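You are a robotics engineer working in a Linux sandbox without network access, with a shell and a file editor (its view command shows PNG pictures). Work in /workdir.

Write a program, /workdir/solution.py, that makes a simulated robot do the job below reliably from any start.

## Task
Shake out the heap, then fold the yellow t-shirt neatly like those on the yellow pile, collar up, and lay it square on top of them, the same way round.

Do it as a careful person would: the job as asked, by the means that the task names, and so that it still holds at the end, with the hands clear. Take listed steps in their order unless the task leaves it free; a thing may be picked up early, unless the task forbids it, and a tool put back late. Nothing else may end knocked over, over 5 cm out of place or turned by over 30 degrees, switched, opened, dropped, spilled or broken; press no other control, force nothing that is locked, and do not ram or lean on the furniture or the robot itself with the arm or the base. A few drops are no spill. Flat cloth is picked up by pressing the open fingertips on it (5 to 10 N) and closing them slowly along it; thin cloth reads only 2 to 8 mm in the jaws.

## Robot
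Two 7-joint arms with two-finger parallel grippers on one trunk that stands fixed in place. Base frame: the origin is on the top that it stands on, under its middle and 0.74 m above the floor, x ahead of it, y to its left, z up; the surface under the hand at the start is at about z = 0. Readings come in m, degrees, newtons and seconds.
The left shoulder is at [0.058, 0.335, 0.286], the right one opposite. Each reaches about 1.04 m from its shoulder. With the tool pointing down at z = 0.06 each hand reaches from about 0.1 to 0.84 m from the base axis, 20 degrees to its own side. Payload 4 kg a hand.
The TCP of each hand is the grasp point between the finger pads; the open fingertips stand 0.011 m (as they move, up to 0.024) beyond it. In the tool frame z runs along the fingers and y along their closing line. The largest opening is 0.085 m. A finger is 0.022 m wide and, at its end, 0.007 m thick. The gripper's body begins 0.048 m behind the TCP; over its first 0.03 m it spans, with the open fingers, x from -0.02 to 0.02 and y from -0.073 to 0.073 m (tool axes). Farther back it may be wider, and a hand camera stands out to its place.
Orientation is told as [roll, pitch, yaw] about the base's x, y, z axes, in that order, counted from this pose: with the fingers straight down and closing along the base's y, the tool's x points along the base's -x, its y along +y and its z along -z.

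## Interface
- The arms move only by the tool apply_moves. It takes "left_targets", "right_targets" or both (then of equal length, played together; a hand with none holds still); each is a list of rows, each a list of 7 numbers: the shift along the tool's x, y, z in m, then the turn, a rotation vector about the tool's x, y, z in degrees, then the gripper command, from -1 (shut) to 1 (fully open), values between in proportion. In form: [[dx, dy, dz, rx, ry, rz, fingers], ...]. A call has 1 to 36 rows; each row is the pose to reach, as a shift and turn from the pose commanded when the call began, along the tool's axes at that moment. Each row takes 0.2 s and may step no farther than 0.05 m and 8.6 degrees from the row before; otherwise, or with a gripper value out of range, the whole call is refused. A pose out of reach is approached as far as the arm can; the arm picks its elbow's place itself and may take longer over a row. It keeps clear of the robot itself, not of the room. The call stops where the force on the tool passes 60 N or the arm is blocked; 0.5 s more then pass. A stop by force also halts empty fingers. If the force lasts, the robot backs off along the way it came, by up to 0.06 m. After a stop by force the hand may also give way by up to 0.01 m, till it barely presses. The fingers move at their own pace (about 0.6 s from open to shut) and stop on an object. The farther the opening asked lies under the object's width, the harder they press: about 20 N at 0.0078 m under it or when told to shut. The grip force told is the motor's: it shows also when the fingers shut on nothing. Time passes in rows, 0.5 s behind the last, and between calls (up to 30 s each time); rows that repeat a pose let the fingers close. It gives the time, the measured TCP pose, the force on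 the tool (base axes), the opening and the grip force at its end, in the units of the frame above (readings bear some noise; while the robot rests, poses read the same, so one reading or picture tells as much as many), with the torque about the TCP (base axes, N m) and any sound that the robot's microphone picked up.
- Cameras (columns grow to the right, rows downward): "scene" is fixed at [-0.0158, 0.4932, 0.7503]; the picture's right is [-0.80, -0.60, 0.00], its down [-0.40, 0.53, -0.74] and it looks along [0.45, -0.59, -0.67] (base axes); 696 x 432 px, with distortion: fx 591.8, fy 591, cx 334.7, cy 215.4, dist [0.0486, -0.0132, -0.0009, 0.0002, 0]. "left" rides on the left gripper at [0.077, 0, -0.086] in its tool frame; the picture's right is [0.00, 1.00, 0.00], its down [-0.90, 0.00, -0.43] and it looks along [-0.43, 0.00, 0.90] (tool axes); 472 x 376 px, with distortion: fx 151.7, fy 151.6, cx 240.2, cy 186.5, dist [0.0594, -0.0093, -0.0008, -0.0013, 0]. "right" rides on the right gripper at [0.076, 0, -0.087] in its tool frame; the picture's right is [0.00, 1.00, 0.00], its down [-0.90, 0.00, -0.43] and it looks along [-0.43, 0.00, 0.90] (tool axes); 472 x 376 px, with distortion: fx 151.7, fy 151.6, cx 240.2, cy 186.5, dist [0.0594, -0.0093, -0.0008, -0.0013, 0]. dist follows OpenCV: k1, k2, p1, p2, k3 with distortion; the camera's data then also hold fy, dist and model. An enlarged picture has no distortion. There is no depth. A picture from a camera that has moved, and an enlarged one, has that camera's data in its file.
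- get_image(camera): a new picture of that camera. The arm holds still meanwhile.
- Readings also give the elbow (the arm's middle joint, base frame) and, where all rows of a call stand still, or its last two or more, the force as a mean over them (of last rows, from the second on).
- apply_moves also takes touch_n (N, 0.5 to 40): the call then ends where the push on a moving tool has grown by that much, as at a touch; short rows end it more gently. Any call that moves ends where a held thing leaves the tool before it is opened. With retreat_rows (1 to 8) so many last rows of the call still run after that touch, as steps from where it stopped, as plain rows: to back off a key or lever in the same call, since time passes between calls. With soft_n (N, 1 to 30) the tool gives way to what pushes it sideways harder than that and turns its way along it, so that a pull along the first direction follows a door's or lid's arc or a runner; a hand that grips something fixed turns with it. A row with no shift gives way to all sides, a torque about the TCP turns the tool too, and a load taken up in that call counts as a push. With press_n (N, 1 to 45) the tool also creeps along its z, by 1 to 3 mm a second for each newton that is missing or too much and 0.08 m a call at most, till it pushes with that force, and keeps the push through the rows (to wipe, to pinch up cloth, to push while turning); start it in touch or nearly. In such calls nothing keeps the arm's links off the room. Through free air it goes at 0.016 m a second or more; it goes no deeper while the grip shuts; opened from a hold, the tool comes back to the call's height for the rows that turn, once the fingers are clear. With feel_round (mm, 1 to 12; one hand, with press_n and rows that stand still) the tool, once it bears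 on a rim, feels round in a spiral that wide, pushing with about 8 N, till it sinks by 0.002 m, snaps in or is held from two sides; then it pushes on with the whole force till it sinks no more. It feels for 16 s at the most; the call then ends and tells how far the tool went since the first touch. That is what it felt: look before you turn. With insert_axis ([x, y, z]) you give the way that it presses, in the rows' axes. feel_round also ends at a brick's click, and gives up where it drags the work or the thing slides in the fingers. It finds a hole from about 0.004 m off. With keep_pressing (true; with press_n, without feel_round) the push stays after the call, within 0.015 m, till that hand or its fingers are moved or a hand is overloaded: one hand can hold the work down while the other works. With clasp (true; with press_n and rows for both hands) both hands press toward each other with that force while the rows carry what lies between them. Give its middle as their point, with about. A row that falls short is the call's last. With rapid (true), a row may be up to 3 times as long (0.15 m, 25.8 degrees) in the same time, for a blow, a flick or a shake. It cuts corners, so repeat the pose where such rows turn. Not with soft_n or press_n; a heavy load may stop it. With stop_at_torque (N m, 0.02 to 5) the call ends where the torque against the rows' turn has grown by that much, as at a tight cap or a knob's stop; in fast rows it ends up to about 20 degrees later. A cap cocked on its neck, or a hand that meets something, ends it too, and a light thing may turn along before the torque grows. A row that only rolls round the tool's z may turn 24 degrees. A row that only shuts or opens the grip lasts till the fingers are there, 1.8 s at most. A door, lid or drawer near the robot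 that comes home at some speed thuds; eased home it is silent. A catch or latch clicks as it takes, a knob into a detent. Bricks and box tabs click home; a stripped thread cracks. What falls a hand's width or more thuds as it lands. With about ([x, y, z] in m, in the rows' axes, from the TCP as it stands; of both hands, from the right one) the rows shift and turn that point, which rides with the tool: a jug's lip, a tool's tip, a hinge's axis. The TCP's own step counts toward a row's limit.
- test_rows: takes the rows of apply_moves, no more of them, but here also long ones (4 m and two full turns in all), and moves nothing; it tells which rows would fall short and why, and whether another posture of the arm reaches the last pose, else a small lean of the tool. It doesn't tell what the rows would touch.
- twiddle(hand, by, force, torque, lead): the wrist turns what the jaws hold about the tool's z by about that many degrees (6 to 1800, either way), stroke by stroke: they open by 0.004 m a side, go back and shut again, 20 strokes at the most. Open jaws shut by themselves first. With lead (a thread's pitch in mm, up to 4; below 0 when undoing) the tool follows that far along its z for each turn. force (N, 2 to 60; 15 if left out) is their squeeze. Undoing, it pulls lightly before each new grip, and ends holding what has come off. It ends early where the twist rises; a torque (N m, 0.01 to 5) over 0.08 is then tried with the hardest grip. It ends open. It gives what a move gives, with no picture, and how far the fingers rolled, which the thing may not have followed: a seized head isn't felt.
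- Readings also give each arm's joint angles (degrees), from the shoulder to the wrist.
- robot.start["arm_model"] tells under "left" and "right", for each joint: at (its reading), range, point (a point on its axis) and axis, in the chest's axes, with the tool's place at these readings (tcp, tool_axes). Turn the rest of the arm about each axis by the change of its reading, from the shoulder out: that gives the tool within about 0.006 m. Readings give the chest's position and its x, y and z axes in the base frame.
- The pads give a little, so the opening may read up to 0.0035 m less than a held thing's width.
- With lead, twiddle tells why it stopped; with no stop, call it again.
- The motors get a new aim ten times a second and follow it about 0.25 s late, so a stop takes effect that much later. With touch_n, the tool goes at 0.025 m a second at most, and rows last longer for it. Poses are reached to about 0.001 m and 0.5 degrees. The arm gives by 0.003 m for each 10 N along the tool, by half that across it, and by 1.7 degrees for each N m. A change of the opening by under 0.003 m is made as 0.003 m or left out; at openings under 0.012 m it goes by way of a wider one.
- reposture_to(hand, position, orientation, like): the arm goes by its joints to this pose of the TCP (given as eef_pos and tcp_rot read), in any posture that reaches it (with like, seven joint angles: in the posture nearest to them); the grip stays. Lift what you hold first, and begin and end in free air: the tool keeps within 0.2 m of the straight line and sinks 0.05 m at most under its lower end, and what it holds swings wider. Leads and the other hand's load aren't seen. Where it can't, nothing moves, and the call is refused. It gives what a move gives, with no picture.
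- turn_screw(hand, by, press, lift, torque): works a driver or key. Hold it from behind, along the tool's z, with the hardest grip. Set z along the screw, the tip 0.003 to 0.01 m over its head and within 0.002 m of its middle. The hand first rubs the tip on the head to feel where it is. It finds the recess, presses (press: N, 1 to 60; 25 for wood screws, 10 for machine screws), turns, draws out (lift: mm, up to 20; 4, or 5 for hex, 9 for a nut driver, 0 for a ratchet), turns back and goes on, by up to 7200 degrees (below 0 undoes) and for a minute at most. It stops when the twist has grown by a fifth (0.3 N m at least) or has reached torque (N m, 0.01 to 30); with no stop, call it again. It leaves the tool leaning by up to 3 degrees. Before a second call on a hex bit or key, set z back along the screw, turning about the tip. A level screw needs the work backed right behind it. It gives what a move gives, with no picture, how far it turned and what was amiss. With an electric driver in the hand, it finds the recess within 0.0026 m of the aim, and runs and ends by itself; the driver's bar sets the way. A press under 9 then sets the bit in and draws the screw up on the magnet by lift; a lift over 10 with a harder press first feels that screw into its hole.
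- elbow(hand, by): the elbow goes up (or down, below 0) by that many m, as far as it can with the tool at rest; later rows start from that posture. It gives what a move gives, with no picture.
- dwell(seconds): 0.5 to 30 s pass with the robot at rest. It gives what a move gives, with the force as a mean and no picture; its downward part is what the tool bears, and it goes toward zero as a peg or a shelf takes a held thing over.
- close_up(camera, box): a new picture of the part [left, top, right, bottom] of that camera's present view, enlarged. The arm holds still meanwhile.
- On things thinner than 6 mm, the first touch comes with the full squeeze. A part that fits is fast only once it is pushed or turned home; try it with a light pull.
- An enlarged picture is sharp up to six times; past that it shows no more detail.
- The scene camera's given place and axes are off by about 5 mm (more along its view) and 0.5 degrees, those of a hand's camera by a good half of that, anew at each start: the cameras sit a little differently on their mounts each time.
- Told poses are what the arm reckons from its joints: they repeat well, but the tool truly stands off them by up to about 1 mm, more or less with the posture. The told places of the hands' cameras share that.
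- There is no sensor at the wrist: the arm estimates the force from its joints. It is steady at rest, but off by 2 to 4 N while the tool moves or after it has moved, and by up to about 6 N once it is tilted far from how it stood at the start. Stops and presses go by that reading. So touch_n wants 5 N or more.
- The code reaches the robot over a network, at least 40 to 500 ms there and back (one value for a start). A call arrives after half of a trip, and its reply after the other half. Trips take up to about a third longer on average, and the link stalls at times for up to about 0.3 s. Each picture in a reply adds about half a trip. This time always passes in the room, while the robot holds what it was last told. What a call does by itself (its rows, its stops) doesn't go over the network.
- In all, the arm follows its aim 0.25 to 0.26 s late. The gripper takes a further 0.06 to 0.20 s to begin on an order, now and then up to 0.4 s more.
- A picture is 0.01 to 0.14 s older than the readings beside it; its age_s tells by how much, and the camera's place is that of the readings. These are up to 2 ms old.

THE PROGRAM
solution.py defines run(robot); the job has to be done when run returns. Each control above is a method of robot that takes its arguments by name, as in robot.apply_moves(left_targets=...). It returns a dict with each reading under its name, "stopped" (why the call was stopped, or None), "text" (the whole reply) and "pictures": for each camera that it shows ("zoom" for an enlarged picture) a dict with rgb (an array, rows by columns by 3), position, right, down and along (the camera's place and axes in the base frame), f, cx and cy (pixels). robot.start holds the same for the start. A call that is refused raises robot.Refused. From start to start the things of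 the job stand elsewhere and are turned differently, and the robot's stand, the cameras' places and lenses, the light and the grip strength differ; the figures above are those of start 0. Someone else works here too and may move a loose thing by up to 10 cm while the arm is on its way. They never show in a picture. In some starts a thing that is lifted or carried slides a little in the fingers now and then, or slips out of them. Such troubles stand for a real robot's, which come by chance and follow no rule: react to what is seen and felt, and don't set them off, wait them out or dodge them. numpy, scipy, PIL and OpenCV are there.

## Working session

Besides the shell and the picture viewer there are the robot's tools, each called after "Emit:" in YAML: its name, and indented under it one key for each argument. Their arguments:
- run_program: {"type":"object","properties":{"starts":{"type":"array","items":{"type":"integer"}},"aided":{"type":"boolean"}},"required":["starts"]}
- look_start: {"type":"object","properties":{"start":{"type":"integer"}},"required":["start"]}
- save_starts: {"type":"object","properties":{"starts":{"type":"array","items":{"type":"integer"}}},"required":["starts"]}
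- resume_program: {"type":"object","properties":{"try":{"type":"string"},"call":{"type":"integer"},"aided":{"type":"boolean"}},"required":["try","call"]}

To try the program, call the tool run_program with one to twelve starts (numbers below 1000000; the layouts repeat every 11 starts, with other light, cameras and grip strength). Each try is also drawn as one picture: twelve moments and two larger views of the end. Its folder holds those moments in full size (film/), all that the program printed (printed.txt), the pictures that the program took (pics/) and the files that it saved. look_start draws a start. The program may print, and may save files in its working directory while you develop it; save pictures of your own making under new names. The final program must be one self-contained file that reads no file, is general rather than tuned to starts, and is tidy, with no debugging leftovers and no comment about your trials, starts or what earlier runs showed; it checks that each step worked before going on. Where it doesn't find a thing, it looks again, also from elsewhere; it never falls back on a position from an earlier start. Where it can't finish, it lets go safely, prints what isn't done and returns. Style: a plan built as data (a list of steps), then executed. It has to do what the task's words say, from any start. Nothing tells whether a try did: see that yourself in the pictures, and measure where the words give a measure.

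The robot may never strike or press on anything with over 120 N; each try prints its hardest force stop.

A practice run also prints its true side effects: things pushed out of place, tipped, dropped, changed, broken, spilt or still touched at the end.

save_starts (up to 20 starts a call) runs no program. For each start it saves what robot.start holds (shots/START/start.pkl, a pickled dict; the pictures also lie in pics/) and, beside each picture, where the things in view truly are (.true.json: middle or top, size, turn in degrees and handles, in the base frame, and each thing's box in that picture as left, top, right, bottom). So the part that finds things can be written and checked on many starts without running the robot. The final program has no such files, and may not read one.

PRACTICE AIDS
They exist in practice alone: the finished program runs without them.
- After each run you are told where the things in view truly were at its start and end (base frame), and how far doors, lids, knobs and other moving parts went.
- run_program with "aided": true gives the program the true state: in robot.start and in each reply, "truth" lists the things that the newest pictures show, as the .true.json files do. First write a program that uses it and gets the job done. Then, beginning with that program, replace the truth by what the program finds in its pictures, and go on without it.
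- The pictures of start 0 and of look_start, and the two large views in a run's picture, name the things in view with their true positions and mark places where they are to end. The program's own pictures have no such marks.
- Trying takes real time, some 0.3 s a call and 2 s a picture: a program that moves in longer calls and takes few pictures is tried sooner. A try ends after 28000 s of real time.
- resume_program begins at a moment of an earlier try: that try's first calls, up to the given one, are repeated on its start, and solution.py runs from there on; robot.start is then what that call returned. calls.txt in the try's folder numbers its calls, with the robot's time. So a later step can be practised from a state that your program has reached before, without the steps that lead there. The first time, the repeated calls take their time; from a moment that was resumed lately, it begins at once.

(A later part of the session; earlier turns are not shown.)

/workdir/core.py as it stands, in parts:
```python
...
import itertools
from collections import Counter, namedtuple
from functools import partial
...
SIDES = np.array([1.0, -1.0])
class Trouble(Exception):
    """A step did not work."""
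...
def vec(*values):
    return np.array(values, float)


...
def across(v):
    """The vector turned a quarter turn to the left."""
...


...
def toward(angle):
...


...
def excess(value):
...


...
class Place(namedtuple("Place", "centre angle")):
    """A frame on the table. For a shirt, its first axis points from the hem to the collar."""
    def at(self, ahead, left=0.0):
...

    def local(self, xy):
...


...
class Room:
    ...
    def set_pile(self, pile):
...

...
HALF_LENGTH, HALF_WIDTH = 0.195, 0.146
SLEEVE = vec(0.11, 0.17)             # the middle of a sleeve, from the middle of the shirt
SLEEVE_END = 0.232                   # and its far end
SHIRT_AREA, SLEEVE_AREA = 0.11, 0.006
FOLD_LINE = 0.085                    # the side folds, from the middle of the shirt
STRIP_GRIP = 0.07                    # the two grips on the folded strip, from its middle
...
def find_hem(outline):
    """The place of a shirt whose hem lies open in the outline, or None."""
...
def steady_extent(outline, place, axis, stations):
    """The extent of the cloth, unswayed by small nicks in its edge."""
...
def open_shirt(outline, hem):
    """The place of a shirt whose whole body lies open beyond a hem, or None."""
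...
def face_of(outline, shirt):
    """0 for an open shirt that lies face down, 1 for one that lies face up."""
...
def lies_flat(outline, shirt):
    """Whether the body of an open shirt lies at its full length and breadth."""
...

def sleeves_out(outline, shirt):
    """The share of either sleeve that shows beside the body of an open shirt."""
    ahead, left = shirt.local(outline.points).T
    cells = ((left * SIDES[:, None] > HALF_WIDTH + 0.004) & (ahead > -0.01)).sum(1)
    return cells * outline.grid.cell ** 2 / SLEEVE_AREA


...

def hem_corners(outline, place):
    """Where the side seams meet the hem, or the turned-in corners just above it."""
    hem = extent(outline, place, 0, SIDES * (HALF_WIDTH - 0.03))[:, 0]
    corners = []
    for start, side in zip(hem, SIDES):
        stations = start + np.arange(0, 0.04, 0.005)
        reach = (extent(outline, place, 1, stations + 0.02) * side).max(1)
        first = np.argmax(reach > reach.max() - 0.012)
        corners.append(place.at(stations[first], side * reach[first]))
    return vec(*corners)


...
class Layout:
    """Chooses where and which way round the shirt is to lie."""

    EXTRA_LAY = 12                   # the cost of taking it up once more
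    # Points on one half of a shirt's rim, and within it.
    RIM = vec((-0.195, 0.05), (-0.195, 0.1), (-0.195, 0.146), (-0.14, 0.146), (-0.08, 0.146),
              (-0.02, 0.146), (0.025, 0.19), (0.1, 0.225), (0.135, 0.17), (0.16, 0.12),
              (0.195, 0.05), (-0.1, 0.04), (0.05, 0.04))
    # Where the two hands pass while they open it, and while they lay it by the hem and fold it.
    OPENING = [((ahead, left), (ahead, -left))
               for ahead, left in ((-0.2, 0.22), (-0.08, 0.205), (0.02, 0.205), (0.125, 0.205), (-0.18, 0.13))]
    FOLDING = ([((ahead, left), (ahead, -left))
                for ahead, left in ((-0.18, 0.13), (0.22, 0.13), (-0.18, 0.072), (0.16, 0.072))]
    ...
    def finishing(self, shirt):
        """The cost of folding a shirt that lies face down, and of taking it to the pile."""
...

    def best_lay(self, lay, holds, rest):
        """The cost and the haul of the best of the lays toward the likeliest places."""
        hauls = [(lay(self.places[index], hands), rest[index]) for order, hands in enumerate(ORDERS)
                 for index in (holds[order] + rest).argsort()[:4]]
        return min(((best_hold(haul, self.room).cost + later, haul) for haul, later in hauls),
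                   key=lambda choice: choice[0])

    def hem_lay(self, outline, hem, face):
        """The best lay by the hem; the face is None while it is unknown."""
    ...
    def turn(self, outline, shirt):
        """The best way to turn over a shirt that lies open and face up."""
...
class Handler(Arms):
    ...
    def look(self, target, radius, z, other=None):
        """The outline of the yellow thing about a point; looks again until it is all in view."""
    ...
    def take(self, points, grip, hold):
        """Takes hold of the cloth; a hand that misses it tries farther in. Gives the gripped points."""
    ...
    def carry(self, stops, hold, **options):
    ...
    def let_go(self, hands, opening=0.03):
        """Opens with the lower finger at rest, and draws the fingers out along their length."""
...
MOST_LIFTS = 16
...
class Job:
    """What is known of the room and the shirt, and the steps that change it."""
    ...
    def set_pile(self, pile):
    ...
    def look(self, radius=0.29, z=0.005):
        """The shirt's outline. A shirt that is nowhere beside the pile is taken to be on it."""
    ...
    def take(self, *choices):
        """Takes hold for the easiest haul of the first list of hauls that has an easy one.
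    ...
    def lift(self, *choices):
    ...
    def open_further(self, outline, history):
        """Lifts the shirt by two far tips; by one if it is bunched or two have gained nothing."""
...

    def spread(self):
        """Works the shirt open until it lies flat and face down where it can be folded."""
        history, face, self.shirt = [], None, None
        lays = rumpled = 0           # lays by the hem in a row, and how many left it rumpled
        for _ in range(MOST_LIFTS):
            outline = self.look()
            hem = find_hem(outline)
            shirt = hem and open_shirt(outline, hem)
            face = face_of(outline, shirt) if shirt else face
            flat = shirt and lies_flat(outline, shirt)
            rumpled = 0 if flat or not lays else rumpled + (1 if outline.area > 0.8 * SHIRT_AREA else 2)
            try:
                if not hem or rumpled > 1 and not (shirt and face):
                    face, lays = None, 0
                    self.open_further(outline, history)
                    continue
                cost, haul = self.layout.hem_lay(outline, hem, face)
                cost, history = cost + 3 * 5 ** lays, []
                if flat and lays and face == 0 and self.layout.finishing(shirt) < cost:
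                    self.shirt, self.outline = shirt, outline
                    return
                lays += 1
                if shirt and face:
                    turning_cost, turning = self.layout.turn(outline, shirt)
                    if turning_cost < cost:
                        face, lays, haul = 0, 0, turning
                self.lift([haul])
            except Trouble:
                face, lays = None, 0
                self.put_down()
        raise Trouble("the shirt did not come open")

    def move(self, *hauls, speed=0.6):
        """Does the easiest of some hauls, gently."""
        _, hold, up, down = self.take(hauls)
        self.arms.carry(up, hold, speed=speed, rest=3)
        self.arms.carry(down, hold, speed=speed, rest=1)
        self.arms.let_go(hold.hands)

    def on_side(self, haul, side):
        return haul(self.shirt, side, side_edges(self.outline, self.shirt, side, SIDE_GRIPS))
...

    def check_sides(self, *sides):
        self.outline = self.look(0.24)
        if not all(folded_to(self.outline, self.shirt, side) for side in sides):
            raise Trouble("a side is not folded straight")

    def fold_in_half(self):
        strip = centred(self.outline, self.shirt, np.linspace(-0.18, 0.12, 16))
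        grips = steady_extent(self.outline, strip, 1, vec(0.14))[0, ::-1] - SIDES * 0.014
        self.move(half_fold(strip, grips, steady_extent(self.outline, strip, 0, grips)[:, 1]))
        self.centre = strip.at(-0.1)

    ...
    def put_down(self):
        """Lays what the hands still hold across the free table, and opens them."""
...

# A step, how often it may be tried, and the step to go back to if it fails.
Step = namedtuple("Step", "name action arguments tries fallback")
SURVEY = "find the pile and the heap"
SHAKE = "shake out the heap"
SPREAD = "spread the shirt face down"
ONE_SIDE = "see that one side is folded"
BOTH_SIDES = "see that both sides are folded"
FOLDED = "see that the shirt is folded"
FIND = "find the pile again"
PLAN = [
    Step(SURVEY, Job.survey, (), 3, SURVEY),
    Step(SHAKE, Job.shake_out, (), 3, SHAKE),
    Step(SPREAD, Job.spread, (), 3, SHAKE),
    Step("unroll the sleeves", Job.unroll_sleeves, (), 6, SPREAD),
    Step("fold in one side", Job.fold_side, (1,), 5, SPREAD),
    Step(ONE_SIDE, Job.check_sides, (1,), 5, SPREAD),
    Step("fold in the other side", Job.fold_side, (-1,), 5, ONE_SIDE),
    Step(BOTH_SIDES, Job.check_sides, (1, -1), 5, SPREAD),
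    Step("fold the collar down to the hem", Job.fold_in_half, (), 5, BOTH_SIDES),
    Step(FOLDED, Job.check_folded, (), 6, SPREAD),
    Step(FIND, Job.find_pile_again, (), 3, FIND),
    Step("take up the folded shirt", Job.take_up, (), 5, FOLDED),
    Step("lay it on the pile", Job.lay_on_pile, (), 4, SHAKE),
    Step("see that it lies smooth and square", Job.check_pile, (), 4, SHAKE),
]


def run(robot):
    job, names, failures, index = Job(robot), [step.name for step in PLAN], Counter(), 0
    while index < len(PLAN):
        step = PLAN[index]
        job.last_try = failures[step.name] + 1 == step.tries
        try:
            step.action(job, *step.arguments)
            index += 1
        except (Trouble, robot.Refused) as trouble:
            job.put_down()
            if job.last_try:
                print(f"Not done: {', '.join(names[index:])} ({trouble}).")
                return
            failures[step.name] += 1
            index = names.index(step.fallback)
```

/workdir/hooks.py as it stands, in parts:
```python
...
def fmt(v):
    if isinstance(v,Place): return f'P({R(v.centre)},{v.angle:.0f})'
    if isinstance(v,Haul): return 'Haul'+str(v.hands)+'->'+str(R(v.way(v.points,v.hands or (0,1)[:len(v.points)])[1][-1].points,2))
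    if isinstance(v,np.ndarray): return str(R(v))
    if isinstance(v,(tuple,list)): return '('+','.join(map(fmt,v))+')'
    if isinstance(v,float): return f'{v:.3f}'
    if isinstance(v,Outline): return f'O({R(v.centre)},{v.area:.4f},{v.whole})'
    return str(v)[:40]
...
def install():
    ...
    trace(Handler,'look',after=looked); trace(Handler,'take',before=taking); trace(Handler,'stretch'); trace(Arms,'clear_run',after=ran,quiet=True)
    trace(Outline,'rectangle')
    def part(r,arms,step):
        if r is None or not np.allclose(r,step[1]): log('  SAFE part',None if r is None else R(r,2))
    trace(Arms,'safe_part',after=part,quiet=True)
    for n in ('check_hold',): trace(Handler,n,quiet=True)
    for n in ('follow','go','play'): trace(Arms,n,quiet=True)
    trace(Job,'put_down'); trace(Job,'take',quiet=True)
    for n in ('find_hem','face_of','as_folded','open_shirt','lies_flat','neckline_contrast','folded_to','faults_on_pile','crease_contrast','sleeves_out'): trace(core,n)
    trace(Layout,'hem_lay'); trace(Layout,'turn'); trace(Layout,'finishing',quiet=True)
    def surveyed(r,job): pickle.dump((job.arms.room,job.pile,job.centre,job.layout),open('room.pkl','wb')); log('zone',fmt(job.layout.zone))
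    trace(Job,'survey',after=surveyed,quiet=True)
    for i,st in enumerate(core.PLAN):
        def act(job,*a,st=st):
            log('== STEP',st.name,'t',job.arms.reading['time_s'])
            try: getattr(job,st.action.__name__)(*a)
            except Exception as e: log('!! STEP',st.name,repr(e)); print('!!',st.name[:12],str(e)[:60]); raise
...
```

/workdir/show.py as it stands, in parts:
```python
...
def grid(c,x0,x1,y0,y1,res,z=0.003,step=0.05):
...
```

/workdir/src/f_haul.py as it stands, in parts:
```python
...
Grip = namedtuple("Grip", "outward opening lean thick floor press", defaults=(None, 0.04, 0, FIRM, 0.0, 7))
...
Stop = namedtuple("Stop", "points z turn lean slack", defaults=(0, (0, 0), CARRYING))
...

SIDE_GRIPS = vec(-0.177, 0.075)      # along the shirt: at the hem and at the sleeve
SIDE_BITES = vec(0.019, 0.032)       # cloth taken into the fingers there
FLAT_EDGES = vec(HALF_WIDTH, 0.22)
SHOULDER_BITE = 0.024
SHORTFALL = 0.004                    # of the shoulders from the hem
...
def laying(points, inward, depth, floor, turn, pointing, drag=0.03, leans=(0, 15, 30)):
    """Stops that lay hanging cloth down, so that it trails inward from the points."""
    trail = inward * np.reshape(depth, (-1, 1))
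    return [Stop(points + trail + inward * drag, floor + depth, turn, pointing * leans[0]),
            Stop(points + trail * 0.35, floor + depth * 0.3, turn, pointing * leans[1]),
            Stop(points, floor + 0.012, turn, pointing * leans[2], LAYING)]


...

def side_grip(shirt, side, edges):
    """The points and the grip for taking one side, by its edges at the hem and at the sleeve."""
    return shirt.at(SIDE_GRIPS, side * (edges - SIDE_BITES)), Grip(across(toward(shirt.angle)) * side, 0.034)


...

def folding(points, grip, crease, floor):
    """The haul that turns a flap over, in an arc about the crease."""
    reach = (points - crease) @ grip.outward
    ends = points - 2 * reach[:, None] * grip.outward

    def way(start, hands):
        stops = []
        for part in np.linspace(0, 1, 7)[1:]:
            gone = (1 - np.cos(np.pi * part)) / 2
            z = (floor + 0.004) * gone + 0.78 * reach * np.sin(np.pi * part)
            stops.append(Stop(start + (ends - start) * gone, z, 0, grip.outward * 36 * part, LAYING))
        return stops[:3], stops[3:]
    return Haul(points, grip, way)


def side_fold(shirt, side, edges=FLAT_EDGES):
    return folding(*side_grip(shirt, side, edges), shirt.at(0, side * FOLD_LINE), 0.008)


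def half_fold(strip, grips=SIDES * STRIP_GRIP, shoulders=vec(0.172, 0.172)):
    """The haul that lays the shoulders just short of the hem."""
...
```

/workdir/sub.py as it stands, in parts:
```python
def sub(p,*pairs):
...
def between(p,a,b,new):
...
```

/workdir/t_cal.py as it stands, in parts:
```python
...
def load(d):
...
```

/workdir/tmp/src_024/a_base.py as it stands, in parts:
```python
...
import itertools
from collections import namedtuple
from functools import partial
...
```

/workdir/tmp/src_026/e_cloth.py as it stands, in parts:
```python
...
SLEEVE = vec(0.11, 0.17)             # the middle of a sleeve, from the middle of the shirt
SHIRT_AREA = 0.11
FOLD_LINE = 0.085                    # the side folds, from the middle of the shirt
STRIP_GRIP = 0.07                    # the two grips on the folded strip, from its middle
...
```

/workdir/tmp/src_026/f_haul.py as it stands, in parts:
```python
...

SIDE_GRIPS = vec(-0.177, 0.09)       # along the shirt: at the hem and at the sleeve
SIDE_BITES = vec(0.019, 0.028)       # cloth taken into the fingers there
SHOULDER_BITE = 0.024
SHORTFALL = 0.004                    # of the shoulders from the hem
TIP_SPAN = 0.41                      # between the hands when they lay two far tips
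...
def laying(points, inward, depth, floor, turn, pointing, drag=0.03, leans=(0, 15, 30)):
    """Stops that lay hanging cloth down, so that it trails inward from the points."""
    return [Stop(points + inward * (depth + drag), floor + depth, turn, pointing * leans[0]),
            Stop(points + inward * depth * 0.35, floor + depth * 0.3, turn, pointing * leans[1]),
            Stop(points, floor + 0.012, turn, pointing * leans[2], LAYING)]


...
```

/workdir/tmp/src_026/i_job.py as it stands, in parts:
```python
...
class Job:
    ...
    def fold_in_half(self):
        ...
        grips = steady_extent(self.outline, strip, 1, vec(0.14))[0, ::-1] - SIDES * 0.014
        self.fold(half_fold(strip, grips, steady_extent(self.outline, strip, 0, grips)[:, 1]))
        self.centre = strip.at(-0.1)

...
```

```bash
cd /workdir; cat t_e2.py; cat sub.py; cat t_sl.py; cat fk.sh; cat t_lay.py; sed -n 1,200p fake.py; ls runs | tail -30
```

```text
import sys,glob,pickle,re
from core import *
np.set_printoptions(linewidth=200,suppress=True)
PILES={0:(.256,.16,8),4:(.172,.154,3),5:(.232,.144,-22),6:(.312,.201,12),7:(.373,.265,31),8:(.315,.254,20),10:(.361,.22,7),1:(.244,.489,-29),9:(.176,.514,-6),2:(.138,.107,-59),3:(.159,.14,-39)}
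allv=[]
for run in sys.argv[1:]:
  for d in sorted(glob.glob(f'runs/{run}_start*')):
    k=int(d.split('start')[1]); P=PILES[k%11]; pile=Place(vec(*P[:2]),P[2]); n=0; step=''; sl=[]; FL=.085
    for l in open(d+'/log.txt'):
        if l.startswith('SHORTFALL'): FL=float(l.split()[-1])
        if l.startswith('== STEP'): step=l[8:]
        if l.startswith('< look'):
            n+=1; pic,target,radius,z,t=pickle.load(open(f'{d}/o{n:02d}.pkl','rb'))
            if step.startswith('see that both'):
                o=find_outline(pic,target,z,.35,pile); e=extent(o,sh,1,vec(-.18,-.15,-.1,-.05,0,.05,.1,.14))
                v=np.r_[e[:,1]-FL,-e[:,0]-FL]*1000; allv.append(v); print(k,FL,v[:8].round(),v[8:].round())
        if l.startswith('< open_shirt'):
            v=[float(x) for x in re.findall(r'-?\d+\.?\d*',l)]; sh=Place(vec(*v[:2]),v[2]); o=find_outline(pic,target,z,.39,pile)
            sl.append(tuple((sleeves_out(o,sh)*60).round().astype(int).tolist()))
    print('     ',k,sl)
print(np.median(allv,0).round())
def sub(p,*pairs):
    s=open(p).read()
    for a,b in pairs:
        assert s.count(a)==1,(p,a,s.count(a)); s=s.replace(a,b)
    open(p,'w').write(s)
def between(p,a,b,new):
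    s=open(p).read(); i=s.index(a); j=s.index(b,i) if b else len(s); open(p,'w').write(s[:i]+new+s[j:])
"""flat look | strip | bundle | final for each attempt"""
import sys,glob,pickle,re
from core import *
from tools import montage
PILES={0:(.256,.16,8),4:(.172,.154,3),5:(.232,.144,-22),6:(.312,.201,12),7:(.373,.265,31),8:(.315,.254,20),10:(.361,.22,7),1:(.244,.489,-29),9:(.176,.514,-6),2:(.138,.107,-59),3:(.159,.14,-39)}
S=210; ims=[]
def cut(pic,q,z,label,half):
    g=Grid(q,half,half/140); im=np.ascontiguousarray(g.view(pic,z)[0][::-1,::-1,::-1]); im=cv2.resize(im,(S,S),interpolation=cv2.INTER_AREA)
    cv2.putText(im,label,(2,14),0,.45,(0,0,0),3);cv2.putText(im,label,(2,14),0,.45,(255,255,255),1); return im
for run in sys.argv[1].split(','):
  for k in sys.argv[2:] or [d.split('start')[1] for d in sorted(glob.glob(f'runs/{run}_start*'))]:
    d=f'runs/{run}_start{k}'; P=PILES[int(k)%11]; pile=Place(vec(*P[:2]),P[2]); step=''; n=0; row=[]
    def flush():
        global row
        if len(row)>1: ims.extend((row+[np.zeros((S,S,3),'u1')]*4)[:4])
        row=[]
    for l in open(d+'/log.txt'):
        if l.startswith('< open_shirt'): v=[float(x) for x in re.findall(r'-?\d+\.?\d*',l)]; sh=Place(vec(*v[:2]),v[2])
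        if l.startswith('== STEP'):
            step=l[8:]; seen=0
            if step.startswith('fold in one'):
                flush(); o=find_outline(pic,target,z,.39,pile); p=sh.local(o.points)
                a=[((p[:,1]*s>HALF_WIDTH+.004)&(p[:,0]>.03)).sum()*4e-6*1e4 for s in SIDES]
                row=[cut(pic,sh,.005,f'{k}.{n} {a[0]:.0f} {a[1]:.0f}',.24)]
        if l.startswith('< look'):
            n+=1; pic,target,radius,z,t=pickle.load(open(f'{d}/o{n:02d}.pkl','rb')); lab=f"{k}.{n} {t and t['top_z']}"; seen+=1
            if len(row)==1 and step.startswith(('see that both','fold in the other')): row.append(cut(pic,sh,.008,lab,.21))
            elif len(row)==2 and step.startswith(('see that the shirt is f','fold the collar')): row.append(cut(pic,Place(sh.at(-.1),sh.angle+180),.015,lab,.14))
            elif len(row)==3 and step.startswith(('see that it lies','lay the')): row.append(cut(pic,pile,.055,lab,.14))
    flush()
montage(ims,'tmp/m.png',8,1)
export OMP_NUM_THREADS=1 OPENBLAS_NUM_THREADS=1
python3 fake.py 0 1 2 3 4 5 > tmp/fa.txt 2>&1 & python3 fake.py 6 7 8 9 10 > tmp/fb.txt 2>&1; wait; cat tmp/fa.txt tmp/fb.txt | grep -E '^layout|strain ([3-9]|[0-9][0-9])|out of|Error' | cut -c1-160 | awk '!(s[$0]++)'
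import sys,pickle,time
from core import *
from tools import montage
rooms=pickle.load(open('tmp/rooms.pkl','rb')); outs=[]
def px(xy): i=MAP.index(xy); return np.round(np.stack([320-i[...,1],320-i[...,0]],-1)*1.5).astype('i4')
def draw(vis,p,col):
    half=[(-0.195,0.146),(0.035,0.146),(0.02,0.2),(0.105,0.235),(0.155,0.122),(0.195,0.05)]
    pts=np.array([p.at(a,b) for a,b in half]+[p.at(a,-b) for a,b in half[::-1]]); cv2.polylines(vis,[px(pts)],True,col,1)
def one(k):
    room,pile,heap=rooms[k]; pile=Place(*pile); t=time.time(); L=Layout(room,pile); pickle.dump(L,open(f'tmp/lay{k}.pkl','wb'))
    s=f'{k} {time.time()-t:.0f}s n{len(L.places)} zone {L.zone.centre.round(2)} {L.zone.angle} cramp {L.cramping(L.zone).item():.0f} tips {best_hold(by_tips(L.zone.at(TIP_LINE,SIDES*.205),L.zone.centre,L.zone),room).cost:.0f}'
    vis=np.zeros(room.table.shape+(3,),'u1'); vis[room.from_clutter>0]=(70,90,70); vis[room.from_walls<0]=(60,60,120); vis[room.from_tall<0]=(0,0,255)
    vis=cv2.resize(vis[::-1,::-1],None,fx=1.5,fy=1.5); draw(vis,L.zone,(255,255,255))
    for o,col in ((0,(0,255,255)),(1,(255,0,255))):
        cs=L.hems[o]+L.flat[0]; i=cs.argmin(); p=L.places[i]; s+=f' | o{o} {cs.min():.0f} up{(L.hems[o]+L.flat[1]).min():.0f} {p.centre.round(2)} {p.angle}'; draw(vis,p,col)
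        hs=[side_fold(p, side) for side in SIDES]+[half_fold(p), transfer(Place(p.at(-.105),p.angle+180), pile)]
        s+=f' cr{L.cramping(p).item():.0f} hem{L.hems[o,i]:.0f} sh{L.sleeves[o,i]:.0f} '+str([round(best_hold(h,room).cost) for h in hs])
    cv2.arrowedLine(vis,px(pile.centre),px(pile.at(0.1)),(0,255,255))
    for q in SHOULDERS: cv2.circle(vis,px(q[:2]),15,(255,255,255))
    cv2.putText(vis,str(k),(45,70),0,.6,(255,255,255))
    return s,vis[50:310,40:400]
if __name__=='__main__':
    import multiprocessing as mp
    res=mp.Pool(2).map(one,[int(a) for a in sys.argv[1:]] or sorted(rooms),1)
    for s,_ in res: print(s)
    montage([v for _,v in res],'tmp/m.png',4,1)
"""offline kinematic stand-in: checks code paths and strain"""
import sys,os,pickle; sys.path.insert(0,'/workdir')
D='/workdir/tmp/fake'+sys.argv[1]; os.makedirs(D,exist_ok=True); os.chdir(D)
import core,hooks
from core import *
from hooks import log,R
import kin
LIM=vec(175,126,175,145,175,117,175)
def jac(h,q):
    tcp,ax,P,A=kin.fk(h,q); return tcp,ax,np.r_[np.cross(A,tcp-P).T,A.T]
def ik(h,q,p,A,n=3):
    q=np.array(q,float)
    for it in range(n):
        t,ax,J=jac(h,q); e=np.r_[p-t,Rotation.from_matrix(A.T@ax).as_rotvec()]
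        d=np.degrees(J.T@np.linalg.solve(J@J.T+1e-5*np.eye(6),e)); free=(abs(q+d)<LIM-2)|(q*d<0); J=J*free
        d=np.degrees(J.T@np.linalg.solve(J@J.T+1e-5*np.eye(6),e)); q=np.clip(q+d*min(1,25/abs(d).max()),-LIM,LIM)
    return q
class Fake:
    class Refused(Exception): pass
    def __init__(s):
        s.t=0; s.axes=[tool_axes(vec(0,0,0,180,0,0))]*2; s.tcp=[vec(.3,.24,.43),vec(.3,-.24,.43)]; s.w=[.085,.085]; s.poly=None
        s.q=[ik(h,vec(20,-10,0,95,0,95,0),s.tcp[h],s.axes[h],20) for h in (0,1)]
        s.start=s.read(); s.start.update({'arm_model':kin.M,'chest position':[0,0,.2859]})
    def read(s,text=''):
        r={'stopped':None,'text':text,'time_s':round(s.t,1)}
        for h,n in enumerate(HANDS):
            A=s.axes[h]; r[n+'_eef_pos']=s.tcp[h].tolist(); r[n+'_tcp_rot']=Rotation.from_matrix(A.T*vec(-1,1,-1)).as_euler('xyz',degrees=True).tolist()
            r[n+'_gripper_width']=max(s.w[h],.007); r[n+'_wrist_force']=[0,0,0]; r[n+'_elbow']=kin.fk(h,s.q[h])[2][3].tolist()
            r[n+'_joint angles']=s.q[h].tolist()
        return r
    def apply_moves(s,rapid=False,**kw):
        rows={h:np.array(kw[n+'_targets']) for h,n in enumerate(HANDS) if kw.get(n+'_targets')}; k=3 if rapid else 1
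        for h,r in rows.items():
            assert len(r)<=36
            rot=Rotation.from_rotvec(np.r_[[[0,0,0]],r[:,3:6]],degrees=True); st=np.degrees((rot[:-1].inv()*rot[1:]).magnitude()).max(); sh=length(np.diff(np.r_[[[0,0,0]],r[:,:3]],axis=0)).max()
            if st>8.6*k or sh>.05*k: raise s.Refused(f'step {st:.1f} {sh:.3f}')
        P0,A0=list(s.tcp),list(s.axes); s.t+=.8
        for i in range(len(r)):
            s.t+=.2
            for h,r in rows.items():
                p=P0[h]+r[i,:3]@A0[h]; A=Rotation.from_rotvec(r[i,3:6],degrees=True).as_matrix().T@A0[h]
                Am=(Rotation.from_matrix([s.axes[h],A]).mean()).as_matrix()
                q=ik(h,ik(h,s.q[h],(p+s.tcp[h])/2,Am,3),p,A,5)
                if abs(kin.fk(h,q)[1]-A).max()>.04 or length(kin.fk(h,q)[0]-p)>.004: return s.read(f'{HANDS[h]} hand out of reach row {i} J{np.argmax(abs(q)-LIM)+1} {R(q,0)}')
                s.q[h],s.tcp[h],s.axes[h]=q,p,A; s.w[h]=(r[i,6]+1)*.0425
        return s.read()
    def elbow(s,hand,by):
        h=HANDS.index(hand); z=lambda q:kin.fk(h,q)[2][3][2]; goal=z(s.q[h])+by; s.t+=3
        for _ in range(80):
            nv=np.linalg.svd(jac(h,s.q[h])[2])[2][-1]; q=max((ik(h,s.q[h]+nv*d,s.tcp[h],s.axes[h],1) for d in (3,-3)),key=z)
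            if z(q)<=z(s.q[h]) or z(s.q[h])>goal or (abs(q)>LIM).any(): break
            s.q[h]=q
        return s.read()
    def reposture_to(s,hand,position,orientation,like):
        h=HANDS.index(hand); s.q[h]=ik(h,like,s.tcp[h],s.axes[h],30); s.t+=8; return s.read()
    def cam(s,h):
        A=s.axes[h]; return dict(position=s.tcp[h]+vec(.077,0,-.086)@A,right=A[1],down=unit(vec(-.9,0,-.43))@A,along=unit(vec(-.43,0,.9))@A,f=151.7,cx=240,cy=186,rgb=np.full((376,472,3),90,'u1'))
    def get_image(s,camera): return {'pictures':{camera:s.cam(HANDS.index(camera))}}
    def close_up(s,camera,box):
        c=s.cam(HANDS.index(camera)); k=min(472/(box[2]-box[0]),376/(box[3]-box[1])); c.update(f=c['f']*k,cx=236+(c['cx']-(box[0]+box[2])/2)*k,cy=188+(c['cy']-(box[1]+box[3])/2)*k)
        for poly in s.poly:
            u,v,_=project(c,raised(poly,0.005)); cv2.fillPoly(c['rgb'],[np.c_[u,v].round().astype('i4')],(200,150,30))
        return {'pictures':{'zoom':c}}
def shirt(p):
    half=[(-0.195,0.146),(0.035,0.146),(0.02,0.19),(0.105,0.235),(0.155,0.122),(0.195,0.05)]
    return np.array([p.at(a,b) for a,b in half]+[p.at(a,-b) for a,b in half[::-1]])
def rect(p,a0,a1,b): return np.array([p.at(a0,b),p.at(a1,b),p.at(a1,-b),p.at(a0,-b)])
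if __name__=='__main__':
    hooks.install(); OS=core.open_shirt; rooms=pickle.load(open('/workdir/tmp/rooms.pkl','rb'))
    for k in map(int,sys.argv[1:]):
      for face in (0,1):
        if os.path.exists('log.txt'): os.remove('log.txt')
        room,pile,heap=rooms[k]; f=Fake(); job=Job(hooks.Spy(f)); job.arms.room=room; job.pile=Place(*pile); job.centre=heap; job.layout=L=pickle.load(open(f'/workdir/tmp/lay{k}.pkl','rb')); z=L.zone
        f.poly=[rect(Place(heap,0),-.07,.07,.07)]; n=[0]; F=[face]; lay=job.lift
        core.face_of=lambda o,p: F[0]; core.open_shirt=lambda o,h: OS(o,h) if hemlaid[0] else None; hemlaid=[0]
        def lay2(*c):
            h=c[0][0]
            hemlaid[0]=h.grip.outward is not None; turn=h.span==.43; F[0]^=turn
            lay(*c); n[0]+=1
            if n[0]<=1: p=rect(z,.03,.11,.17)
            if n[0]==2: p=rect(z,.03,.11,.22)
            if n[0]==3: p=np.array([z.at(.13,.22),z.at(.13,-.22),z.at(-.14,.05)])
            if n[0]==4: p=shirt(Place(z.at(-.02),z.angle))
            if n[0]>4: p=job.left_at; b=bearing(job.centre-p.mean(0)); p=shirt(Place(p.mean(0)+toward(b)*.11,b+180) if turn else Place(p.mean(0)+toward(b)*.175,b))
            f.poly=[p]
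        job.lift=lay2; core.folded_to=lambda *a:True; core.as_folded=lambda o,z,t: job.pile if z>.03 else Place(job.shirt.at(-.1),job.shirt.angle+180)
        core.faults_on_pile=lambda *a:[]; core.has_moved=lambda *a:False
        try:
            keep=f.poly; f.poly=[rect(job.pile,-.09,.09,.09)]+keep; job.arms.go([{h:aim(vec(.23,.215*SIDES[h]),.43,180,FIXED,(26,0)) for h in (0,1)}]); [job.arms.look(c,.17,.03) for c in (job.pile.centre,heap)[::1-2*face]]; f.poly=keep
            job.shake_out(); job.spread(); job.fold_side(1); job.check_sides(1); job.fold_side(-1); job.check_sides(1); f.poly=[rect(job.shirt,-.195,0,.09),rect(job.pile,-.09,.09,.09)]; job.fold_in_half(); job.check_folded(); job.take_up(); job.lay_on_pile(); job.check_pile(); res='ok'
        except (Trouble,Fake.Refused) as e: res=repr(e)
        print('layout',k,'face',face,'t',round(f.t),'lays',n[0],res,flush=True); os.system(f"cp log.txt ../fake_{k}_{face}.txt; grep -E '^> take|strain|drift|^!|out of reach|elbow|repos' log.txt | cut -c1-170 | grep -B1 -E 'strain|drift|^!|out of|elbow|repos' | grep -v '^--' | sed -E 's/ l \\[.*//'")
025_start161
025_start162
025_start163
025_start164
025_start165
025_start166
025_start167
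025_start168
025_start169
025_start170
025_start171
025_start172
026_start173
026_start174
026_start175
026_start176
026_start177
026_start178
026_start179
026_start180
026_start181
026_start182
026_start183
026_start184
027_start175
028_start175
029_start175
030_start175
031_start175
032_start175
```

```bash
cd /workdir; export OMP_NUM_THREADS=1 OPENBLAS_NUM_THREADS=1; python3 t_e2.py 026
```

```text
173 0.085 [-2. -2.  1.  1.  0. -4. -6. -9.] [ 8.  8.  5.  3.  1. -1.  0. -0.]
      173 [(20, 26), (27, 26), (15, 23), (26, 24)]
174 0.088 [-1.  0. -1. -1. -1. -5. -8. -6.] [ 4.  4.  4.  3.  2. -2.  0. -1.]
      174 [(21, 28)]
175 0.088 [-5.  3.  4.  4.  3.  2.  0. -2.] [ 1.  2.  1. -0. -1. -3. -2. -3.]
175 0.088 [-1.  0.  1.  1.  0.  1.  3.  2.] [ 8.  6.  4.  2. -0. -1. -0. -1.]
      175 [(20, 27), (25, 28), (19, 28), (20, 31)]
176 0.085 [ 2. -0. -1. -0. -3. -5. -5. -7.] [11.  9.  6.  2. -1. -3. -2. -4.]
      176 [(14, 20), (16, 25), (31, 27)]
177 0.085 [-2. -2.  1.  3.  4.  4.  5.  3.] [10. 11.  9.  7.  5.  6. 10. -2.]
      177 [(52, 17), (30, 8), (26, 6)]
178 0.088 [-2. -2.  3.  4.  6.  6. 12. 10.] [ 7.  4.  7.  5.  2. -2. -1. -2.]
      178 [(22, 18), (28, 35)]
179 0.088 [-4. -6. -3. -1. -0. -4. -2. -2.] [-5. -5. -0.  0. -1. -4. -3. -5.]
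      179 [(14, 14), (11, 15), (29, 14)]
180 0.085 [ 1.  1.  1.  3.  2. -0. -0. -0.] [0. 1. 4. 2. 3. 1. 4. 5.]
      180 [(27, 25), (16, 39), (23, 20)]
181 0.085 [2. 4. 6. 6. 3. 1. 0. 6.] [ 4.  6.  6.  7.  3. -2. -1. -1.]
      181 [(22, 20), (1, 54), (8, 39)]
182 0.088 [-4. -3. -3. -2. -2. -3. -4. -7.] [-3. -1.  1. -0. -1. -3.  1. -4.]
      182 [(17, 26), (25, 21)]
183 0.088 [-10.  -7.   1.   3.   2.   2.   1.   2.] [-1.  3.  7.  6.  2.  0.  1.  2.]
      183 [(22, 31), (33, 23)]
184 0.085 [-1. -2. -1. -1. -1. -1. -2.  1.] [ 2. -1. -0.  1. -1. -4. -3. -3.]
      184 [(45, 24)]
[-2. -2.  1.  1.  0. -0. -0. -0.  4.  4.  4.  2.  1. -2. -0. -2.]
```

```bash
cd /workdir; cat > ed.py <<'EOF'
from sub import *
sub('src/e_cloth.py',
("SLEEVE_END = 0.232                   # and its far end\nSHIRT_AREA, SLEEVE_AREA = 0.11, 0.006\n","SHIRT_AREA = 0.11\n"))
between('src/e_cloth.py','def sleeves_out(','def hem_corners(','''def sleeve_area(outline, shirt):
    """How much of the lesser sleeve shows beside the body of an open shirt."""
    ahead, left = shirt.local(outline.points).T
    cells = ((left * SIDES[:, None] > HALF_WIDTH + 0.004) & (ahead > -0.01)).sum(1)
    return cells.min() * outline.grid.cell ** 2


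''')
sub('src/f_haul.py',
("vec(-0.177, 0.075)      #","vec(-0.177, 0.09)       #"),
("vec(0.019, 0.032)       # cloth taken into the fingers there\nFLAT_EDGES = vec(HALF_WIDTH, 0.22)\n",
 "vec(0.019, 0.028)       # cloth taken into the fingers there\nSIDE_EDGES = vec(HALF_WIDTH, 0.19)   # where it usually ends there\n"),
("""    trail = inward * np.reshape(depth, (-1, 1))
    return [Stop(points + trail + inward * drag, floor + depth, turn, pointing * leans[0]),
            Stop(points + trail * 0.35, floor + depth * 0.3, turn, pointing * leans[1]),
""","""    return [Stop(points + inward * (depth + drag), floor + depth, turn, pointing * leans[0]),
            Stop(points + inward * depth * 0.35, floor + depth * 0.3, turn, pointing * leans[1]),
"""),
("""def side_fold(shirt, side, edges=FLAT_EDGES):
    return folding(*side_grip(shirt, side, edges), shirt.at(0, side * FOLD_LINE), 0.008)
""",'''def side_fold(shirt, side, edges=SIDE_EDGES):
    """The haul that folds in one side, by its edges at the hem and at the sleeve."""
    grip = Grip(across(toward(shirt.angle)) * side, 0.034)
    return folding(shirt.at(SIDE_GRIPS, side * (edges - SIDE_BITES)), grip, shirt.at(0, side * FOLD_LINE), 0.008)
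'''))
between('src/f_haul.py','def side_grip(','def folding(','')
between('src/i_job.py','    def spread(self):','    def check_sides(','''    def spread(self):
        """Works the shirt open until it lies flat and face down where it can be folded."""
        history, face, self.shirt = [], None, None
        lays = rumpled = 0           # lays by the hem in a row, and how many left it rumpled
        for _ in range(MOST_LIFTS):
            outline = self.look()
            hem = find_hem(outline)
            shirt = hem and open_shirt(outline, hem)
            face = face_of(outline, shirt) if shirt else face
            flat = shirt and lies_flat(outline, shirt)
            rumpled = 0 if flat or not lays else rumpled + (1 if outline.area > 0.8 * SHIRT_AREA else 2)
            try:
                if hem and (rumpled < 2 or shirt and face):
                    cost, haul = self.layout.hem_lay(outline, hem, face)
                    cost += 3 * 5 ** lays
                    if flat and lays and face == 0 and self.layout.folding_now(outline, shirt) < cost:
                        self.shirt, self.outline = shirt, outline
                        return
                    lays += 1
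                    if shirt and face:
                        turning_cost, turning = self.layout.turn(outline, shirt)
                        if turning_cost < cost:
                            face, lays, haul = 0, 0, turning
                    with contextlib.suppress(Awkward):
                        self.lift([haul])
                        history = []
                        continue
                face, lays = None, 0
                self.open_further(outline, history)
            except Awkward:
                raise
            except Trouble:
                face, lays = None, 0
                self.put_down()
        raise Trouble("the shirt did not come open")

    def fold(self, *hauls):
        """Does the first of some folds that is easy."""
        _, hold, up, down = self.take(*([haul] for haul in hauls))
        self.arms.carry(up + down, hold, speed=0.6, rest=1)
        self.arms.let_go(hold.hands)

    def fold_side(self, side):
        edges = (steady_extent(self.outline, self.shirt, 1, SIDE_GRIPS) * side).max(1)
        self.fold(*(side_fold(self.shirt, side, np.clip(edges, HALF_WIDTH - 0.025, farthest))
                    for farthest in (0.25, SIDE_EDGES[1])))

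''')
sub('src/i_job.py',("self.move(half_fold(","self.fold(half_fold("))
between('src/i_job.py','# A step, how often','SURVEY = "find','''# A step, and the steps to go back to when it fails for the first time, the second time and so on.
Step = namedtuple("Step", "name action arguments fallbacks")
''')
between('src/i_job.py','PLAN = [',None,'''PLAN = [
    Step(SURVEY, Job.survey, (), [SURVEY] * 2),
    Step(SHAKE, Job.shake_out, (), [SHAKE] * 2),
    Step(SPREAD, Job.spread, (), [SHAKE] * 3),
    Step("fold in one side", Job.fold_side, (1,), [SPREAD, SPREAD, SHAKE] * 2),
    Step(ONE_SIDE, Job.check_sides, (1,), [SPREAD, SPREAD, SHAKE] * 2),
    Step("fold in the other side", Job.fold_side, (-1,), [ONE_SIDE, SPREAD, SHAKE] * 2),
    Step(BOTH_SIDES, Job.check_sides, (1, -1), [SPREAD, SPREAD, SHAKE] * 2),
    Step("fold the collar down to the hem", Job.fold_in_half, (), [BOTH_SIDES, BOTH_SIDES, SHAKE] * 2),
    Step(FOLDED, Job.check_folded, (), [SPREAD, SPREAD, SHAKE] * 2),
    Step(FIND, Job.find_pile_again, (), [FIND] * 2),
    Step("take up the folded shirt", Job.take_up, (), [FOLDED, FOLDED, SHAKE] * 2),
    Step("lay it on the pile", Job.lay_on_pile, (), [SHAKE] * 3),
    Step("see that it lies smooth and square", Job.check_pile, (), [SHAKE] * 4),
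]


def run(robot):
    job, names, index = Job(robot), [step.name for step in PLAN], 0
    fallbacks = [list(step.fallbacks) for step in PLAN]
    while index < len(PLAN):
        step, job.last_try = PLAN[index], not fallbacks[index]
        try:
            step.action(job, *step.arguments)
            index += 1
        except (Trouble, robot.Refused) as trouble:
            job.put_down()
            if job.last_try:
                print(f"Not done: {', '.join(names[index:])} ({trouble}).")
                return
            index = names.index(fallbacks[index].pop(0))
''')
sub('src/a_base.py',("from collections import Counter, namedtuple","from collections import namedtuple"))
sub('src/g_layout.py',('''    def best_lay(self''','''    def folding_now(self, outline, shirt):
        """The cost of folding a shirt as it lies; a sleeve that is tucked under would make a lump."""
        return self.finishing(shirt) + (excess(self.SLEEVE_OUT - sleeve_area(outline, shirt)) / 6e-5) ** 2

    def best_lay(self'''),
("    # Points on one half of a shirt's rim","    SLEEVE_OUT = 0.002               # the area that should show of each sleeve\n    # Points on one half of a shirt's rim"))
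sub('hooks.py',("'sleeves_out'","'sleeve_area'"),("if isinstance(v,float): return f'{v:.3f}'","if isinstance(v,float): return f'{v:.4f}'"))
EOF
python3 ed.py && ./build.sh && python3 -c "import core" && python3 - <<'EOF'
import pickle,sys
sys.path.insert(0,'/workdir')
from core import *
rooms=pickle.load(open('/workdir/tmp/rooms.pkl','rb'))
for k,(room,pile,heap) in rooms.items(): room.set_pile(Place(*pile))
pickle.dump(rooms,open('/workdir/tmp/rooms.pkl','wb'))
EOF
export OMP_NUM_THREADS=1 OPENBLAS_NUM_THREADS=1; time python3 t_lay.py
```

```text
0 26s n18 zone [ 0.48 -0.02] 30 cramp 7 tips 6 | o0 93 up93 [0.53 0.02] 270 cr4 hem14 sh192 [15, 4, 16, 280] | o1 29 up122 [ 0.38 -0.12] 210 cr4 hem1 sh11 [9, 1, 10, 4]
1 36s n18 zone [0.43 0.21] 315 cramp 3 tips 11 | o0 126 up147 [0.45 0.26] 30 cr2 hem20 sh1567 [1, 0, 61, 42] | o1 61 up183 [0.38 0.17] 210 cr7 hem6 sh60 [1, 4, 25, 18]
2 28s n18 zone [0.48 0.21] 330 cramp 0 tips 1 | o0 27 up67 [0.46 0.09] 90 cr1 hem7 sh8 [3, 5, 7, 5] | o1 23 up71 [0.48 0.13] 105 cr1 hem7 sh5 [2, 3, 6, 4]
3 27s n18 zone [0.49 0.19] 165 cramp 0 tips 2 | o0 46 up77 [0.51 0.16] 105 cr1 hem22 sh17 [3, 11, 6, 4] | o1 33 up91 [0.51 0.16] 105 cr1 hem9 sh6 [3, 11, 6, 4]
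4 20s n18 zone [ 0.47 -0.01] 180 cramp 0 tips 5 | o0 60 up59 [0.46 0.03] 270 cr0 hem8 sh24 [5, 5, 6, 36] | o1 22 up89 [ 0.35 -0.08] 225 cr4 hem3 sh1 [3, 2, 6, 4]
5 27s n18 zone [0.46 0.37] 345 cramp 0 tips 5 | o0 101 up109 [0.5  0.02] 60 cr14 hem5 sh1675 [2, 10, 28, 42] | o1 35 up136 [ 0.49 -0.07] 180 cr3 hem5 sh11 [6, 2, 15, 3]
6 30s n18 zone [ 0.43 -0.09] 285 cramp 45 tips 10 | o0 185 up283 [ 0.45 -0.06] 285 cr63 hem9 sh4 [7, 4, 79, 24] | o1 81 up329 [ 0.35 -0.09] 210 cr18 hem21 sh62 [5, 15, 17, 4]
7 24s n18 zone [ 0.36 -0.02] 195 cramp 8 tips 7 | o0 54 up102 [ 0.3  -0.06] 255 cr8 hem10 sh19 [5, 7, 6, 19] | o1 43 up109 [ 0.37 -0.04] 195 cr1 hem1 sh6 [2, 1, 26, 13]
8 27s n18 zone [ 0.43 -0.05] 285 cramp 5 tips 7 | o0 70 up108 [ 0.44 -0.04] 285 cr8 hem6 sh4 [6, 4, 30, 16] | o1 47 up131 [ 0.38 -0.05] 195 cr9 hem1 sh9 [2, 3, 25, 6]
9 30s n18 zone [0.34 0.21] 135 cramp 0 tips 2 | o0 79 up88 [0.41 0.23] 120 cr0 hem33 sh22 [7, 17, 14, 9] | o1 52 up109 [0.41 0.23] 120 cr0 hem5 sh82 [7, 17, 14, 9]
10 27s n18 zone [ 0.44 -0.08] 285 cramp 41 tips 12 | o0 92 up184 [ 0.25 -0.07] 255 cr15 hem6 sh119 [11, 47, 14, 11] | o1 50 up185 [ 0.39 -0.07] 195 cr11 hem3 sh606 [8, 1, 23, 5]
real	2m48.254s
user	5m17.496s
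sys	0m0.339s
```

```bash
cd /workdir; time bash fk.sh
```

```text
layout 0 face 0 t 294 lays 7 ok
layout 0 face 1 t 314 lays 7 ok
  strain 3.5 clutterR0 181 at 0 of 3 [[0.2, -0.01, 0.02, 110.78, 25.42, 15.02], [0.37, -0.33, 0.02, 202.95, 2.32, 11.54]]
layout 1 face 0 t 248 lays 5 ok
layout 1 face 1 t 342 lays 8 ok
layout 2 face 0 t 285 lays 5 ok
layout 2 face 1 t 316 lays 7 ok
layout 3 face 0 t 263 lays 5 ok
layout 3 face 1 t 343 lays 7 ok
layout 4 face 0 t 218 lays 5 ok
layout 4 face 1 t 282 lays 7 ok
layout 5 face 0 t 692 lays 4 Trouble('the shirt did not come open')
layout 5 face 1 t 285 lays 6 ok
layout 6 face 0 t 670 lays 4 Trouble('the shirt did not come open')
layout 6 face 1 t 620 lays 5 Trouble('the shirt did not come open')
layout 7 face 0 t 233 lays 5 ok
layout 7 face 1 t 285 lays 7 ok
layout 8 face 0 t 285 lays 5 ok
layout 8 face 1 t 329 lays 7 ok
layout 9 face 0 t 239 lays 5 ok
layout 9 face 1 t 321 lays 6 ok
layout 10 face 0 t 260 lays 6 ok
layout 10 face 1 t 317 lays 7 ok
real	3m32.821s
user	6m42.785s
sys	0m1.686s
```

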